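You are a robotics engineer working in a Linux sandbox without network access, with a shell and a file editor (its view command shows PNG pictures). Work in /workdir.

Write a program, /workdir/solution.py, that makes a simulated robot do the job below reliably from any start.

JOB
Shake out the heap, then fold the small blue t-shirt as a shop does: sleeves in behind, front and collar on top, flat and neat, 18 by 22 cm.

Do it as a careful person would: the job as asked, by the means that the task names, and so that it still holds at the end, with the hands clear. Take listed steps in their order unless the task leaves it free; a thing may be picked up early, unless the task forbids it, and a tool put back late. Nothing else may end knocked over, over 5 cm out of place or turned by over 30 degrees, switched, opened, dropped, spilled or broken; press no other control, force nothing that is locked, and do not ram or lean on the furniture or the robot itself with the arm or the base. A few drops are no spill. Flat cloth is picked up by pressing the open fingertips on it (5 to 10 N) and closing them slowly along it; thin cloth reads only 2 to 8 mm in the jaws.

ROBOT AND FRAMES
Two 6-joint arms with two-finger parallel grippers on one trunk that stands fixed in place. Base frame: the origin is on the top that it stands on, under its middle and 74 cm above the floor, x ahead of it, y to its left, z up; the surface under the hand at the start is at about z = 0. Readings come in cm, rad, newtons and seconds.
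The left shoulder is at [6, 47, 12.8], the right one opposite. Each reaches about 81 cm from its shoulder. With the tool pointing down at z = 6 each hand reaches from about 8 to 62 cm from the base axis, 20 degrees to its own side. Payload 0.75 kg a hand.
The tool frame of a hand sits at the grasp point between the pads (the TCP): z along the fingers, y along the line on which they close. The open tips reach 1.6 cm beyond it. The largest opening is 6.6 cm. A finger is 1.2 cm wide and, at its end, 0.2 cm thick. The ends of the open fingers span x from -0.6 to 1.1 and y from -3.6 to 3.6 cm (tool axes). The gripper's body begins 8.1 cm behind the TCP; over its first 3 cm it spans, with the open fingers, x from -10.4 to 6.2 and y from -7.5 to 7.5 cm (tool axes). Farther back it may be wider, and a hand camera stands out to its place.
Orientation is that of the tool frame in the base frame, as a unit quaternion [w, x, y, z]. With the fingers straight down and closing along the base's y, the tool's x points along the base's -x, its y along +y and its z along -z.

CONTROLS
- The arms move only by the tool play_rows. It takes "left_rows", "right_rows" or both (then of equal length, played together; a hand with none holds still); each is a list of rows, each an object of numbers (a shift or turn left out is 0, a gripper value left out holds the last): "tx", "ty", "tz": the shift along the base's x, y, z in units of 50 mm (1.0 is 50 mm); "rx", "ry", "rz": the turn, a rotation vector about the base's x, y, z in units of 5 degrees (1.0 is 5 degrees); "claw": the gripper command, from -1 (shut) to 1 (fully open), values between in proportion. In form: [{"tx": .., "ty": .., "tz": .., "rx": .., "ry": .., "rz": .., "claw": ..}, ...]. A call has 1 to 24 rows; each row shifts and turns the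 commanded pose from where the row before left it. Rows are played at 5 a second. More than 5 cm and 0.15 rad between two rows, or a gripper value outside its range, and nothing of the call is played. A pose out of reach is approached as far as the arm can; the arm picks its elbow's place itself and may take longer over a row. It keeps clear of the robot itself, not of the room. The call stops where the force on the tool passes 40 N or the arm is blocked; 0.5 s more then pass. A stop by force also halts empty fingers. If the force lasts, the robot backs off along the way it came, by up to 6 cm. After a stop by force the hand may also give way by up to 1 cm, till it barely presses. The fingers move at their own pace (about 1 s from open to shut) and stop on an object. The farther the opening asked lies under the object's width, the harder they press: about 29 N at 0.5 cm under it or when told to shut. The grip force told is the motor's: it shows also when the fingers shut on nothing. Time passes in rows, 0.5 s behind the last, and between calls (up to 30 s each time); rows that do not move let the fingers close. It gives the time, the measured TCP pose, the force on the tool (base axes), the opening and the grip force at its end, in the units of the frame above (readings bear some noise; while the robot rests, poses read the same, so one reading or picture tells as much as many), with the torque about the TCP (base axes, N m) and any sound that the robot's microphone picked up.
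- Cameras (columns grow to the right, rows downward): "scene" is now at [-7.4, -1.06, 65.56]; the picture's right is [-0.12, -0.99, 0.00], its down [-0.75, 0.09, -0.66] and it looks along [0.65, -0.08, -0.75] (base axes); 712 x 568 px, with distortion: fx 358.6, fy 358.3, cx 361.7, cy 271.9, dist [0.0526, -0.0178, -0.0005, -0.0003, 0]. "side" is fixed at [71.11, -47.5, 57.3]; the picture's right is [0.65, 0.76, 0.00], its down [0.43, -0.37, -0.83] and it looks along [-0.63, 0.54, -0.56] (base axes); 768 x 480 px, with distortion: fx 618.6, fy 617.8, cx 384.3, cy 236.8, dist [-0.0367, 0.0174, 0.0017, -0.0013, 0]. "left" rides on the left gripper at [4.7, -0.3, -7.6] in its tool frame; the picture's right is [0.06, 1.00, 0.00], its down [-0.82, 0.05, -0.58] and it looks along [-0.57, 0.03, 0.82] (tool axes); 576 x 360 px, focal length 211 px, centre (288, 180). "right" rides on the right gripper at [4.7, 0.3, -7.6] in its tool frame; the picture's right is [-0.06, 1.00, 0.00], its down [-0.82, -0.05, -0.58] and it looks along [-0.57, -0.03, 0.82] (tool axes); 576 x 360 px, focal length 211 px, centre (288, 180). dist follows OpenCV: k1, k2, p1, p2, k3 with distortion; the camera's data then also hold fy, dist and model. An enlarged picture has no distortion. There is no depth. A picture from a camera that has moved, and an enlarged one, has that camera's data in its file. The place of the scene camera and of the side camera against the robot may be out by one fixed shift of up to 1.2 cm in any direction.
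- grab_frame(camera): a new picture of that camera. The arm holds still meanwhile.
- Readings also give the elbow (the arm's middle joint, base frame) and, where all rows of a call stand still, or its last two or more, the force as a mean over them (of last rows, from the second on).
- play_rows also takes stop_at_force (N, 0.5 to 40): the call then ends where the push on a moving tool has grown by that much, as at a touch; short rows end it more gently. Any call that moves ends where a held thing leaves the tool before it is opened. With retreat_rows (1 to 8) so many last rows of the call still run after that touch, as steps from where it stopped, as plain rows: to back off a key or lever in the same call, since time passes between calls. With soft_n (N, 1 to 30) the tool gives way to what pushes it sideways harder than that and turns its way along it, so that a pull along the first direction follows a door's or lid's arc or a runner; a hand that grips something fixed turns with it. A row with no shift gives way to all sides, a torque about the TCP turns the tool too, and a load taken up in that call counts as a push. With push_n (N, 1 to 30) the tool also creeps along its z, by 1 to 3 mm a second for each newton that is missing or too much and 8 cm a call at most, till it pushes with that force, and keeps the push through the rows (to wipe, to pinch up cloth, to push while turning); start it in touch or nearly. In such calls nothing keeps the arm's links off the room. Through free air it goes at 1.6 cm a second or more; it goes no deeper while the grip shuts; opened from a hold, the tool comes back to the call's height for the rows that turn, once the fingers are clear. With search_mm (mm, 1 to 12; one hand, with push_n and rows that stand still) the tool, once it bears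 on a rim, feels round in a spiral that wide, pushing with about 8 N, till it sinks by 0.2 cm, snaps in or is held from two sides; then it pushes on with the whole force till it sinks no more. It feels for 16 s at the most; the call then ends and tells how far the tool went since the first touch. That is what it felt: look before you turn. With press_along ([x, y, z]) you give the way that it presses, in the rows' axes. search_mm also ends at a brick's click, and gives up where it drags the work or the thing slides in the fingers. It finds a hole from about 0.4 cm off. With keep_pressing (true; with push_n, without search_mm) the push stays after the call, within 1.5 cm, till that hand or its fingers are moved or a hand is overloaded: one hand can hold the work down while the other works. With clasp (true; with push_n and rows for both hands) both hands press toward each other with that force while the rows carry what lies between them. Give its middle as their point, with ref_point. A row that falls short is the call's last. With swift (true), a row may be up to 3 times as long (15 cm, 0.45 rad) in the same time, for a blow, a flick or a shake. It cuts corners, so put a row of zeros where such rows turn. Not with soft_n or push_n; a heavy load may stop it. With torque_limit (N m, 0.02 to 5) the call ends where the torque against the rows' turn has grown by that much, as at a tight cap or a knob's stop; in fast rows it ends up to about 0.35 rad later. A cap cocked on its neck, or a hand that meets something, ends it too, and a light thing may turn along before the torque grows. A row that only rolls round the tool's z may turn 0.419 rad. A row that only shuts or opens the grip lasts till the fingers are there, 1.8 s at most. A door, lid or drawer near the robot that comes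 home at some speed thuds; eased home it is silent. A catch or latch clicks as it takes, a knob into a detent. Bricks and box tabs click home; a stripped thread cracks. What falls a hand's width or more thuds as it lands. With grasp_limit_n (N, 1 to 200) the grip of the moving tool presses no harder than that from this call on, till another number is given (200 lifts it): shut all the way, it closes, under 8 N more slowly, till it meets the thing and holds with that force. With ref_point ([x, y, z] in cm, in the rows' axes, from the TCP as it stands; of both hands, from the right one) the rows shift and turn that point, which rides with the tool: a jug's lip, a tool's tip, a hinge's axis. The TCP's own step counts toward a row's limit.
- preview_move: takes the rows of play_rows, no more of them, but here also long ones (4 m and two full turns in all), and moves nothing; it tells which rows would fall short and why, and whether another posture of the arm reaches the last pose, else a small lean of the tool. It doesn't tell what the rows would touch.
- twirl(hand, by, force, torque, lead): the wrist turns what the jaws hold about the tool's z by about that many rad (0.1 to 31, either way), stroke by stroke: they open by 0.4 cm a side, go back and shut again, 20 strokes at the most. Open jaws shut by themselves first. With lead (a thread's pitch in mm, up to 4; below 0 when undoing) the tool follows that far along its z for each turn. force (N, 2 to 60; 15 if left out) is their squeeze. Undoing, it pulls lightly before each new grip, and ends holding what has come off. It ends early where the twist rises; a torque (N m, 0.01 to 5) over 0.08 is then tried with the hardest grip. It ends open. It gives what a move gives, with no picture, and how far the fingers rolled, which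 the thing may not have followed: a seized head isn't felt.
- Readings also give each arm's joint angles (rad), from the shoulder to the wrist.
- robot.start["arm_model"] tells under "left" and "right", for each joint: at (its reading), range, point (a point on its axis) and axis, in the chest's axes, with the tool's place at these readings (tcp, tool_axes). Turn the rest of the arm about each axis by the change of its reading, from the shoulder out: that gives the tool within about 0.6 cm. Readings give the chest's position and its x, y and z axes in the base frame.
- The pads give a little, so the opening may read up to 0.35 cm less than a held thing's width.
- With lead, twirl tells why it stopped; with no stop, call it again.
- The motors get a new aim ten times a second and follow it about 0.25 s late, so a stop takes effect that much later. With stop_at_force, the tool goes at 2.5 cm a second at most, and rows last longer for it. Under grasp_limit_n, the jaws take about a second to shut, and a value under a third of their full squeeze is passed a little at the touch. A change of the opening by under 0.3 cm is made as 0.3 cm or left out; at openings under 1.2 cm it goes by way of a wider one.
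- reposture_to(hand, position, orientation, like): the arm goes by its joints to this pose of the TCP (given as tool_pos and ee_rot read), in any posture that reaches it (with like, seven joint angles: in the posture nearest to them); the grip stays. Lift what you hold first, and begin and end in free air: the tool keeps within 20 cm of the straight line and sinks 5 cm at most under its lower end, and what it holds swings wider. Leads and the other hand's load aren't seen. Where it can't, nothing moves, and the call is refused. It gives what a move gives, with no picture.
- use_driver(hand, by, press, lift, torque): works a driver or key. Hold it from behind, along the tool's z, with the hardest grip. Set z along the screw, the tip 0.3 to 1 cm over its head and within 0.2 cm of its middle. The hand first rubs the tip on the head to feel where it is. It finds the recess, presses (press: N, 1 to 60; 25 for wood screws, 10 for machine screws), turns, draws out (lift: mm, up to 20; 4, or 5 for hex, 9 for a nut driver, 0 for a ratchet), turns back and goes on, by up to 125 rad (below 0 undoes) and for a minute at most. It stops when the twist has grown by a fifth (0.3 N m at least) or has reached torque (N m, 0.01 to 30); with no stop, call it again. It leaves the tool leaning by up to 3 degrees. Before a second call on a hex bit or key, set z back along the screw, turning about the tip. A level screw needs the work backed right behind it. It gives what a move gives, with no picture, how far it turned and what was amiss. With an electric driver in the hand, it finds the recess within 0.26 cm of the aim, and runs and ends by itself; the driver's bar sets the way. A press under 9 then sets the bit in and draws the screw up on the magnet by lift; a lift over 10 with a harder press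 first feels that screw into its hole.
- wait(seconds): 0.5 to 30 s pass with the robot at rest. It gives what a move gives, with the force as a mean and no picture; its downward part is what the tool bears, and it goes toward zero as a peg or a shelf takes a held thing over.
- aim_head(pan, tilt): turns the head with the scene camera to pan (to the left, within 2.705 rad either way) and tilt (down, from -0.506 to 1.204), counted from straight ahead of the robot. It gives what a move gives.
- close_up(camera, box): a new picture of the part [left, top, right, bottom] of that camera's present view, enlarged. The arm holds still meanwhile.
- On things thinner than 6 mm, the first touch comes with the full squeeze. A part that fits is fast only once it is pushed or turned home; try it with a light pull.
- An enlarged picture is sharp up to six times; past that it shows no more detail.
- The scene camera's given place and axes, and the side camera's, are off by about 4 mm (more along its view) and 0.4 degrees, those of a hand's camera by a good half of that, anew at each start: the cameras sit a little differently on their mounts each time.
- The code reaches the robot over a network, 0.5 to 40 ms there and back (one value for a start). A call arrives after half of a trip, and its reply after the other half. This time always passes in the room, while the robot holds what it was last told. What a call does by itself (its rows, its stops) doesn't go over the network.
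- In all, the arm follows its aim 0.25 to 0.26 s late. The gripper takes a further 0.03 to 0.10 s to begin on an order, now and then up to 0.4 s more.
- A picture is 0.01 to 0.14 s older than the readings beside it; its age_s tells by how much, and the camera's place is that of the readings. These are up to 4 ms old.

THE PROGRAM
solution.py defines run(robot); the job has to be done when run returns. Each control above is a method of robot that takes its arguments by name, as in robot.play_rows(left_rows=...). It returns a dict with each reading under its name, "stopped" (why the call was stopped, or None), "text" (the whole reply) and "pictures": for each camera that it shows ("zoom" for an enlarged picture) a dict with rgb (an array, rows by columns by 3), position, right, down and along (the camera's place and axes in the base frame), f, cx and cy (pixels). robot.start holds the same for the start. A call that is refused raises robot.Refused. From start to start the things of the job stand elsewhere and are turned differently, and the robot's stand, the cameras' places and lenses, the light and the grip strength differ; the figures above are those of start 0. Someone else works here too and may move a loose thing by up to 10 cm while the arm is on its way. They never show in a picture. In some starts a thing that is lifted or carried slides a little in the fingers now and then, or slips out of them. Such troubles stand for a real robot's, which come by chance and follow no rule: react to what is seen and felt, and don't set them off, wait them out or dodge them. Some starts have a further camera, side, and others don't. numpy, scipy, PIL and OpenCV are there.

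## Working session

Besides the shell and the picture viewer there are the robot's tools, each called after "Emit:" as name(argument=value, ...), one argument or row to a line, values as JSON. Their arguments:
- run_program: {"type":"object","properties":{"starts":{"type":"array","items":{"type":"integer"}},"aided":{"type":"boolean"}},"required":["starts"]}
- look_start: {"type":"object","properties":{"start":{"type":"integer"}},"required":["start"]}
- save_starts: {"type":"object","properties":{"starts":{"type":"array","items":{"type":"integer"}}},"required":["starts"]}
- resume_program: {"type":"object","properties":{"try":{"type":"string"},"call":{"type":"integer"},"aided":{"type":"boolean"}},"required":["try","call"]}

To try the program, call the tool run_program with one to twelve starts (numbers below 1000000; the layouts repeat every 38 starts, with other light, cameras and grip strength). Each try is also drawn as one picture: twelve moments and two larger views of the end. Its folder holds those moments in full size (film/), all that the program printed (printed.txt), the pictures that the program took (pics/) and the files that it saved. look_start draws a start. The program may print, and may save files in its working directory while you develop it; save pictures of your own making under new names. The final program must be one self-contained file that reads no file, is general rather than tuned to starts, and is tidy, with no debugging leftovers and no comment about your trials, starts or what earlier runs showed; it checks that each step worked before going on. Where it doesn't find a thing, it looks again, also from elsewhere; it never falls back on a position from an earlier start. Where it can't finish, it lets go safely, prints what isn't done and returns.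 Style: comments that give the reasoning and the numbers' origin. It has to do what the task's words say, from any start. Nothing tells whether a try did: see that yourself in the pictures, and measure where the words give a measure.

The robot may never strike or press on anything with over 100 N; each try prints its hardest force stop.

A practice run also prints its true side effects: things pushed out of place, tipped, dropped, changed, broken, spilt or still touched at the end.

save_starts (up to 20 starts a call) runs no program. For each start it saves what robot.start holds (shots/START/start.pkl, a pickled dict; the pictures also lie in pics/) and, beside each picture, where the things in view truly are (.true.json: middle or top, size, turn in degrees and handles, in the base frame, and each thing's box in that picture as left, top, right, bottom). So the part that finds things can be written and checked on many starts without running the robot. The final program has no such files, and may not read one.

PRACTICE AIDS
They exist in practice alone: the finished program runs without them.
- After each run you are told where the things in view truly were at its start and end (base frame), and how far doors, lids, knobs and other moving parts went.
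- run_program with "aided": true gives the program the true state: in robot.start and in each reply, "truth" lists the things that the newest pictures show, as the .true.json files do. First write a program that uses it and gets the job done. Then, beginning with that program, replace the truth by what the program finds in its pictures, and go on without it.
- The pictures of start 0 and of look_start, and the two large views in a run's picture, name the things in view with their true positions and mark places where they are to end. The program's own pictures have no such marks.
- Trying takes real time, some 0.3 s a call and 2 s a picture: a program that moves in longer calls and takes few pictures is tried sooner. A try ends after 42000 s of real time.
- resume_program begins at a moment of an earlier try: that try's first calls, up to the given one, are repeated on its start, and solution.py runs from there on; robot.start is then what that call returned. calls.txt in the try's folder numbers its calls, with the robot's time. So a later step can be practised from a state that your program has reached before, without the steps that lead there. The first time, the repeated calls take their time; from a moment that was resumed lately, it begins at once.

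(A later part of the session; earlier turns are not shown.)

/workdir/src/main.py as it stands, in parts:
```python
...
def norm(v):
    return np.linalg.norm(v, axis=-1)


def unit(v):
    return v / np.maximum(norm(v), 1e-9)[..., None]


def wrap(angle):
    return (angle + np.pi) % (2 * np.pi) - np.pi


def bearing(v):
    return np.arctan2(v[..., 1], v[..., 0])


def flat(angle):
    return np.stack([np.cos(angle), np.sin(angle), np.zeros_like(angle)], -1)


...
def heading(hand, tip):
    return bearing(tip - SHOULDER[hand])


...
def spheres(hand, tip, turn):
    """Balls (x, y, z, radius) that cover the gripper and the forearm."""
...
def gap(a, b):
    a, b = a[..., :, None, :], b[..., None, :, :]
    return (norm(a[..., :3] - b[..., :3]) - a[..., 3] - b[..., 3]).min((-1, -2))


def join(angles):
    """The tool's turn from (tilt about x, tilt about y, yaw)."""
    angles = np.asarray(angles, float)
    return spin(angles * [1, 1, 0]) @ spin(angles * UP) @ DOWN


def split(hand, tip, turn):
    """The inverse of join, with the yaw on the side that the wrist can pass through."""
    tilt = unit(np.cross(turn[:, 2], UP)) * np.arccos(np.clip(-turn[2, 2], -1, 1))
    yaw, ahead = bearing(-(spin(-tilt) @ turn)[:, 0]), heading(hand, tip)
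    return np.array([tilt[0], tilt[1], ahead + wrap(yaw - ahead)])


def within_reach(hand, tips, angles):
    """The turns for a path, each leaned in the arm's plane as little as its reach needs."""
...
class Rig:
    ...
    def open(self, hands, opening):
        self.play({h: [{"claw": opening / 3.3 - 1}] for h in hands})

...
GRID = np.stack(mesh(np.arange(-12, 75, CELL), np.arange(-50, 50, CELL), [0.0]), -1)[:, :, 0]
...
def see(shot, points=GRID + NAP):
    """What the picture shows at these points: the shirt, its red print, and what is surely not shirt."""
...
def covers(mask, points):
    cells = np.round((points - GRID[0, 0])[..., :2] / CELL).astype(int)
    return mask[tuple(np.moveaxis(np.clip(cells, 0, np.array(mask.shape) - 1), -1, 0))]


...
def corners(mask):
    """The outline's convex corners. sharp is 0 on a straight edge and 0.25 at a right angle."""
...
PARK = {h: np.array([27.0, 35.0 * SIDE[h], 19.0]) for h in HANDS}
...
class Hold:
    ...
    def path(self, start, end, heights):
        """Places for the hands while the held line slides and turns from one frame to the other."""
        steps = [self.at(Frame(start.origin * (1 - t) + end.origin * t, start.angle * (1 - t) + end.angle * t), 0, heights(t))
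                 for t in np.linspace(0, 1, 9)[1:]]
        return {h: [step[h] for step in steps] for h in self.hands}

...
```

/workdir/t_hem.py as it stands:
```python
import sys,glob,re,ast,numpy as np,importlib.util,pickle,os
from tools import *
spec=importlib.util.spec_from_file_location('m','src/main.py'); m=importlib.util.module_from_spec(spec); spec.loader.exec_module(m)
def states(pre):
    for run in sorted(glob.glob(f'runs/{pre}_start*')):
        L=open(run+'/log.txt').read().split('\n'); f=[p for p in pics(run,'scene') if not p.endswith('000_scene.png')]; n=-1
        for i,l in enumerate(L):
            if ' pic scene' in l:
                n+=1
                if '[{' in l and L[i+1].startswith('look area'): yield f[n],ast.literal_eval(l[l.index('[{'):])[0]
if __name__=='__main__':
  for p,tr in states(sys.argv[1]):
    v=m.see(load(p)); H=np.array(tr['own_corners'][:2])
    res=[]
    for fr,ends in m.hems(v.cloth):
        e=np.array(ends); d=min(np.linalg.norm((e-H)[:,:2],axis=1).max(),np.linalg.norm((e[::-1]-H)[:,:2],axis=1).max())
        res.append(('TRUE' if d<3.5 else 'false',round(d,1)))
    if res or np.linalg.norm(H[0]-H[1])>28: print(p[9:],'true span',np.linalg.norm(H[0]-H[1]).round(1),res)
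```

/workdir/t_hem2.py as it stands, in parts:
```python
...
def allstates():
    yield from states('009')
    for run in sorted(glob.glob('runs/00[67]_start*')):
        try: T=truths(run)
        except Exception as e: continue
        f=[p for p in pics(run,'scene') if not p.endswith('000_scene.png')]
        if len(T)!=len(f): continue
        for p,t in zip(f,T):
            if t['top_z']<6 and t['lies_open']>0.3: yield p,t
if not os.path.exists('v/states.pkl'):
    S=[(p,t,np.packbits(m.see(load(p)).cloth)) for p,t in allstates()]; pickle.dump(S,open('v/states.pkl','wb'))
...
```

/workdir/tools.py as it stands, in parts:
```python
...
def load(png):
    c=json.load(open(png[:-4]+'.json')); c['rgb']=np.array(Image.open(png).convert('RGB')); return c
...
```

```bash
cd /workdir && cat > t_hem3.py <<'E'
from t_hem import *
if not os.path.exists('v/states3.pkl'):
    S=pickle.load(open('v/states.pkl','rb'))+[(p,t,np.packbits(m.see(load(p)).cloth)) for p,t in states('010')]; pickle.dump(S,open('v/states3.pkl','wb'))
S=pickle.load(open('v/states3.pkl','rb')); print(len(S))
rows=[]
def flaw(mask,a,b):
    d=m.unit(b-a); n=np.cross(m.UP,d); t=np.linspace(0.15,0.95,25)[:,None,None]; o=np.array([1.0,1.6,2.2])[:,None]
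    p=a+t*(b-a)
    return 1-m.covers(mask,p+o*n).mean()+m.covers(mask,p-o*n).mean()
for p,tr,bits in S:
    mask=np.unpackbits(bits)[:m.GRID[...,0].size].reshape(m.GRID.shape[:2]).astype(bool); H=np.array(tr['own_corners'][:2])
    cs=[c for c in m.corners(mask) if c.sharp>0.1]
    for a in cs:
        for b in cs:
            span=m.norm(a.point-b.point)
            if not 23<span<35: continue
            ang=m.bearing(a.point-b.point)-np.pi/2
            f0=flaw(mask,a.point,b.point)
            if f0>0.35: continue
            sk=np.radians(np.arange(-45,46,3))
            fl=np.array([flaw(mask,a.point+11*m.flat(ang+s),a.point) for s in sk]); fr=np.array([flaw(mask,b.point,b.point+11*m.flat(ang+s)) for s in sk])
            sl=np.degrees(sk[fl<=fl.min()+1e-6].mean()); sr=np.degrees(sk[fr<=fr.min()+1e-6].mean())
            e=np.array([a.point,b.point]); d=min(np.linalg.norm((e-H)[:,:2],axis=1).max(),np.linalg.norm((e[::-1]-H)[:,:2],axis=1).max())
            err=f0+fl.min()+fr.min()
            if err<0.4 and abs(np.degrees(m.wrap(ang)))>100: rows.append(('TRUE ' if d<3.5 else 'false',round(span,1),round(err,2),round(f0,2),'skew',round(sl),round(sr),'dir',round(np.degrees(m.wrap(ang))),round(tr['lies_open'],2),p[5:].replace('/pics','')[:-10]))
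for r in sorted(rows): print(*r)
E
python3 t_hem3.py
```

```text
214
TRUE  23.8 0.24 0.24 skew 10 -12 dir 165 0.42 009_start85/028
TRUE  24.9 0.0 0.0 skew 9 -6 dir -160 0.61 009_start76/082
TRUE  24.9 0.35 0.0 skew 6 -27 dir 147 0.61 010_start125/022
TRUE  25.3 0.33 0.31 skew -7 10 dir -106 0.45 010_start127/053
TRUE  26.1 0.0 0.0 skew 2 6 dir 162 0.58 010_start115/020
TRUE  26.3 0.0 0.0 skew 12 -14 dir -163 0.56 010_start122/056
TRUE  28.2 0.01 0.01 skew 4 -3 dir 149 0.61 010_start125/022
TRUE  28.4 0.0 0.0 skew 4 -2 dir 161 0.67 010_start119/027
TRUE  28.6 0.15 0.09 skew -21 0 dir 113 0.46 009_start85/054
TRUE  29.3 0.04 0.03 skew 10 -12 dir 170 0.66 007_start0/025
TRUE  29.4 0.11 0.0 skew 0 -21 dir 168 0.72 007_start10/025
TRUE  29.5 0.07 0.0 skew 4 -18 dir 171 0.68 010_start119/059
TRUE  29.7 0.09 0.09 skew 4 -14 dir 171 0.65 007_start0/020
TRUE  30.0 0.0 0.0 skew 4 -3 dir -177 0.69 009_start86/092
TRUE  30.4 0.0 0.0 skew 4 -3 dir 177 0.69 010_start114/076
TRUE  30.4 0.17 0.09 skew 14 0 dir 171 0.73 007_start36/025
TRUE  30.5 0.0 0.0 skew 2 -9 dir 166 0.72 007_start1/019
TRUE  30.5 0.0 0.0 skew 4 -3 dir 175 0.68 010_start121/100
TRUE  30.5 0.0 0.0 skew 4 -2 dir 175 0.72 010_start121/104
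TRUE  30.6 0.0 0.0 skew -2 -10 dir 167 0.72 007_start1/029
TRUE  30.6 0.0 0.0 skew -2 -10 dir 167 0.72 007_start1/031
TRUE  30.6 0.0 0.0 skew -2 -10 dir 167 0.72 007_start1/035
TRUE  30.6 0.0 0.0 skew 2 -7 dir -174 0.72 009_start100/097
TRUE  30.8 0.0 0.0 skew 4 -5 dir -177 0.72 010_start123/067
TRUE  30.9 0.0 0.0 skew 2 -5 dir -176 0.6 010_start119/087
TRUE  30.9 0.03 0.0 skew 2 -9 dir 168 0.72 007_start1/024
TRUE  30.9 0.08 0.08 skew 2 -3 dir 168 0.72 007_start10/020
TRUE  30.9 0.25 0.25 skew -2 -3 dir 176 0.73 007_start26/025
TRUE  31.1 0.0 0.0 skew 2 -3 dir 166 0.63 010_start141/049
TRUE  31.1 0.0 0.0 skew 2 -3 dir 174 0.72 007_start33/020
TRUE  31.1 0.0 0.0 skew 4 -2 dir 175 0.69 010_start129/100
TRUE  31.2 0.0 0.0 skew 2 -2 dir 162 0.62 010_start120/104
TRUE  31.2 0.0 0.0 skew 2 -2 dir 162 0.69 010_start120/108
TRUE  31.2 0.0 0.0 skew 4 3 dir -179 0.69 010_start128/081
TRUE  31.2 0.11 0.08 skew 6 -6 dir 174 0.72 007_start33/025
TRUE  31.4 0.0 0.0 skew -2 0 dir 173 0.73 007_start26/020
TRUE  31.5 0.0 0.0 skew 2 -2 dir 172 0.73 007_start36/020
TRUE  31.5 0.19 0.19 skew -2 -7 dir 170 0.67 010_start115/052
TRUE  31.6 0.0 0.0 skew 4 -2 dir 171 0.67 010_start125/051
false 23.1 0.08 0.03 skew 45 6 dir 172 0.62 010_start125/036
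false 23.4 0.39 0.0 skew -8 -45 dir 152 0.94 010_start129/119
false 23.6 0.2 0.19 skew 45 12 dir 170 0.55 007_start25/038
false 23.7 0.07 0.07 skew 16 -34 dir -171 0.37 009_start80/059
false 23.7 0.17 0.17 skew 45 9 dir 169 0.6 010_start115/035
false 24.0 0.0 0.0 skew 34 18 dir -108 0.49 010_start121/038
false 24.8 0.05 0.05 skew 38 15 dir -105 0.5 010_start122/038
false 24.8 0.27 0.01 skew 2 -33 dir -105 0.56 010_start129/056
false 25.5 0.03 0.0 skew 45 4 dir 154 0.45 010_start127/053
false 26.2 0.32 0.0 skew 3 -36 dir 172 0.72 007_start33/025
false 26.2 0.37 0.0 skew 39 -7 dir 168 0.72 007_start1/024
false 26.5 0.21 0.05 skew 32 -14 dir 171 0.66 007_start0/025
false 26.5 0.37 0.23 skew -27 -44 dir 120 0.56 010_start129/086
false 26.6 0.29 0.19 skew 45 27 dir -126 0.61 010_start119/073
false 26.7 0.21 0.21 skew 45 44 dir -117 0.57 009_start100/068
false 26.8 0.05 0.05 skew -5 2 dir 179 0.58 010_start123/087
false 27.1 0.37 0.13 skew 2 -18 dir -103 0.67 010_start125/051
false 27.4 0.2 0.2 skew 10 -21 dir -161 0.46 009_start85/054
false 27.4 0.32 0.16 skew -16 -6 dir 180 0.62 010_start128/103
false 27.5 0.17 0.0 skew 36 -3 dir 174 0.73 007_start36/025
false 27.6 0.23 0.15 skew 0 -24 dir -103 0.44 009_start77/031
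false 28.1 0.21 0.21 skew -26 -4 dir 104 0.31 009_start83/039
false 28.4 0.25 0.09 skew 2 9 dir -114 0.51 009_start76/055
false 28.4 0.27 0.27 skew -29 -42 dir 122 0.63 010_start122/103
false 29.5 0.31 0.16 skew -2 18 dir -123 0.36 009_start93/030
false 29.7 0.35 0.35 skew 8 12 dir -101 0.62 010_start125/036
false 30.8 0.25 0.24 skew -14 -18 dir 117 0.55 007_start24/020
false 30.9 0.11 0.11 skew -2 16 dir -102 0.63 010_start141/049
false 31.9 0.25 0.25 skew -10 -6 dir 108 0.62 010_start114/062
false 33.6 0.36 0.32 skew -5 -15 dir -174 0.52 010_start127/084
false 34.6 0.23 0.23 skew -14 -12 dir 157 0.58 009_start93/065
false 34.9 0.17 0.09 skew 10 36 dir -154 0.32 009_start97/108
```

```bash
cd /workdir && python3 - <<'E'
import glob,re,ast,numpy as np
for f in sorted(glob.glob('runs/010*/log.txt')):
    out={'left':[],'right':[]}
    for l in open(f):
        if l.startswith('realign'):
            h=l.split()[1]; a=re.findall(r'\[.*?\]',l); p,s=ast.literal_eval(a[0]),ast.literal_eval(a[1]); out[h].append(f"({p[0]:.0f},{p[1]:.0f}):{s[0]:+.1f},{s[1]:+.1f}")
    for h in out: print(f[14:17],h[0],' '.join(out[h]))
E
```

```text
114 l (40,-1):+0.2,+0.6 (42,4):+0.0,+1.2 (40,11):+0.2,+1.0 (34,15):+0.0,+1.2 (9,-19):+0.2,+0.6 (45,2):+0.0,+1.0
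114 r (35,-16):-0.4,-1.0 (39,-14):+0.0,-1.0 (39,-19):-0.2,-1.6 (10,9):+0.6,-0.6 (40,-26):-1.0,-1.0 (45,-11):+0.0,-1.2
115 l (47,1):-2.0,+0.8 (41,6):-2.6,+0.2 (43,3):-2.4,+0.4 (42,19):-2.2,+0.2 (13,-18):-2.0,-0.4 (48,2):-1.8,+0.0
115 r (38,-27):-2.4,-0.2 (13,12):-2.0,+0.0 (38,-26):-2.4,+0.0 (43,-11):-2.4,-0.2
119 l (45,5):-0.6,-1.0 (36,6):-0.8,-1.0 (35,11):-1.0,-0.6 (40,21):-1.0,-1.0 (11,-17):-1.2,-1.6 (47,5):-0.6,-0.6
119 r (39,-24):-0.8,-1.2 (37,-16):-0.8,-1.2 (37,-17):-0.4,-1.4 (11,11):-0.2,-1.0 (43,-25):-0.8,-1.2 (47,-11):-0.8,-0.4
120 l (26,-6):+1.0,+0.0 (36,-10):+1.2,+0.4
120 r (25,-19):+1.0,-1.2 (23,-22):+1.0,-0.6 (27,-24):+1.0,-0.6
121 l (42,-5):+0.8,-0.8 (39,12):+0.4,-0.4
121 r (38,-7):+1.0,-0.2 (38,-10):+0.6,-1.0 (46,-4):+0.6,-0.4
122 l (40,-4):+1.2,+0.6 (39,9):+0.8,+1.2
122 r (44,-2):-0.2,+1.2 (40,-9):-0.2,+1.2 (42,-2):+0.0,+1.4
123 l (37,24):-2.2,+0.2 (42,19):-2.4,+0.2 (43,-7):-1.6,-0.6 (40,21):-2.4,+0.0
123 r (38,-4):-2.4,+0.2 (41,-8):-2.6,+0.2 (44,-11):-2.8,+0.0 (15,-5):-2.6,-0.2 (9,16):-2.8,+0.0
125 l (46,1):-0.8,-0.6 (40,5):-1.0,-0.2 (44,3):-1.2,-0.6 (40,21):-1.2,-0.8 (10,-17):-1.6,-1.2 (46,4):-0.8,-0.8
125 r (39,-27):-1.2,+0.6 (9,10):-0.4,-0.2 (41,-25):-1.2,+0.6 (46,-11):-1.2,+0.2
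127 l (29,7):-0.6,+2.8 (33,3):+0.2,+1.2 (42,-2):+0.2,+1.0
127 r (34,6):-0.4,-0.2 (28,-15):-0.2,+0.2 (34,-15):-0.6,+0.2
128 l (42,-7):-0.8,-0.4 (41,-1):-1.0,+0.2 (43,13):-1.6,+0.0 (15,8):-1.0,+0.4 (41,18):-1.2,+0.2 (9,-16):-1.0,-0.4 (47,-2):-1.6,+0.2
128 r (33,-8):-1.8,+0.0 (35,-17):-1.6,+0.2 (44,-17):-2.2,+0.4 (44,7):-1.6,+0.4 (11,12):-1.8,+0.2 (39,-24):-1.6,+0.6 (43,-15):-1.0,+0.6
129 l (44,-0):+0.0,+0.0 (39,4):-0.6,-0.2 (42,0):-0.8,-0.2 (41,7):-0.6,+0.0 (42,9):-0.4,-0.2 (40,19):-0.2,+0.0 (11,-18):-0.2,-1.4 (46,2):+0.0,-0.6
129 r (14,4):-2.6,+0.4 (46,-22):-2.2,+1.0 (39,-21):-0.4,+0.2 (11,11):-1.0,+0.6 (38,-27):-0.6,+0.4 (42,-12):-0.2,+0.2
141 l (45,4):+0.6,+1.6 (38,15):+0.2,+2.0 (41,9):+0.4,+1.6 (38,25):+0.0,+1.6 (12,-13):+0.6,+1.0 (44,8):+0.4,+1.6
141 r (34,-20):-0.4,+1.2 (10,17):-1.2,+2.4 (37,-20):-0.4,+1.2 (43,-6):+0.2,+1.0
```

```bash
cd /workdir && cp src/main.py src/main_010.py && cat > /tmp/b.py <<'E'
import sys; sys.path.insert(0,'/workdir/src'); import numpy as np, main as m
np.set_printoptions(precision=1,suppress=True)
t=np.linspace(0,1,11)[:,None]
G={'left':([18.2,-3.08,14],[0,0,-11]),'right':([37.61,2.3,14],[2,-4,27])}
B={}
for h,(p,a) in G.items():
    a0=m.split(h,m.PARK[h],m.join(m.heading(h,m.PARK[h])*m.UP)); tips=m.PARK[h]+t*(np.array(p)-m.PARK[h])
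    B[h]=m.spheres(h,tips,m.within_reach(h,tips,a0+t*(np.radians(a)-a0))); print(tips[7:].tolist())
print(m.gap(B['left'],B['right']))
for F in (m.FIXTURES,np.array([[0,0,2,5.5],[-1,0,8,3.5],[-2,0,13,3],[-2.6,0,18,3.5],[-3.2,0,23,4],[-4,0,28,4],[-5,0,33,4]])):
    for p,a in (([8.0,16.3,1.6],[16,-18,43]),([7.8,16,2.8],[16,-18,43]),([10.3,-19,1.2],[-16,-18,-42])):
        h='right' if p[1]>0 else 'left'; b=m.spheres(h,np.array(p),m.join(np.radians(a))); print(m.gap(b,F).round(1),end=' ')
    print()
print(m.spheres('right',np.array([8,16.3,1.6]),m.join(np.radians([16,-18,43])))[7:13])
E
python3 /tmp/b.py; ls shots | wc -l; grep -h 'turns' runs/010*/log.txt | grep -o "\[-\?1[0-9].0, -[12][0-9].0, -\?[34][0-9].0\]" | sort | uniq -c
```

```text
[[20.84, 8.343999999999998, 15.5], [19.96, 4.536000000000001, 15.0], [19.08, 0.7280000000000015, 14.5], [18.2, -3.0799999999999983, 14.0]]
[[34.427, -8.89, 15.5], [35.488, -5.16, 15.0], [36.549, -1.4299999999999997, 14.5], [37.61, 2.299999999999997, 14.0]]
[55.3 47.8 40.3 33.  25.8 18.9 11.7  4.9 -0.1  0.7  1.8]
0.9 1.2 1.9 
-2.4 -2.5 -0.1 
[[ 9.2 17.6 16.2  3.6]
 [ 2.  10.8  9.6  2.4]
 [ 2.9 11.8 16.8  3.8]
 [ 1.4 10.4 21.3  3.8]
 [ 1.8  5.5 22.   3.8]
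 [ 2.2  0.6 22.7  3.8]]
38
      1 [-12.0, -16.0, -38.0]
      1 [-16.0, -18.0, -41.0]
      1 [-16.0, -18.0, -42.0]
      1 [-17.0, -17.0, -44.0]
      1 [-19.0, -20.0, -43.0]
      1 [-19.0, -20.0, -44.0]
      1 [13.0, -16.0, 39.0]
      1 [16.0, -18.0, 43.0]
```

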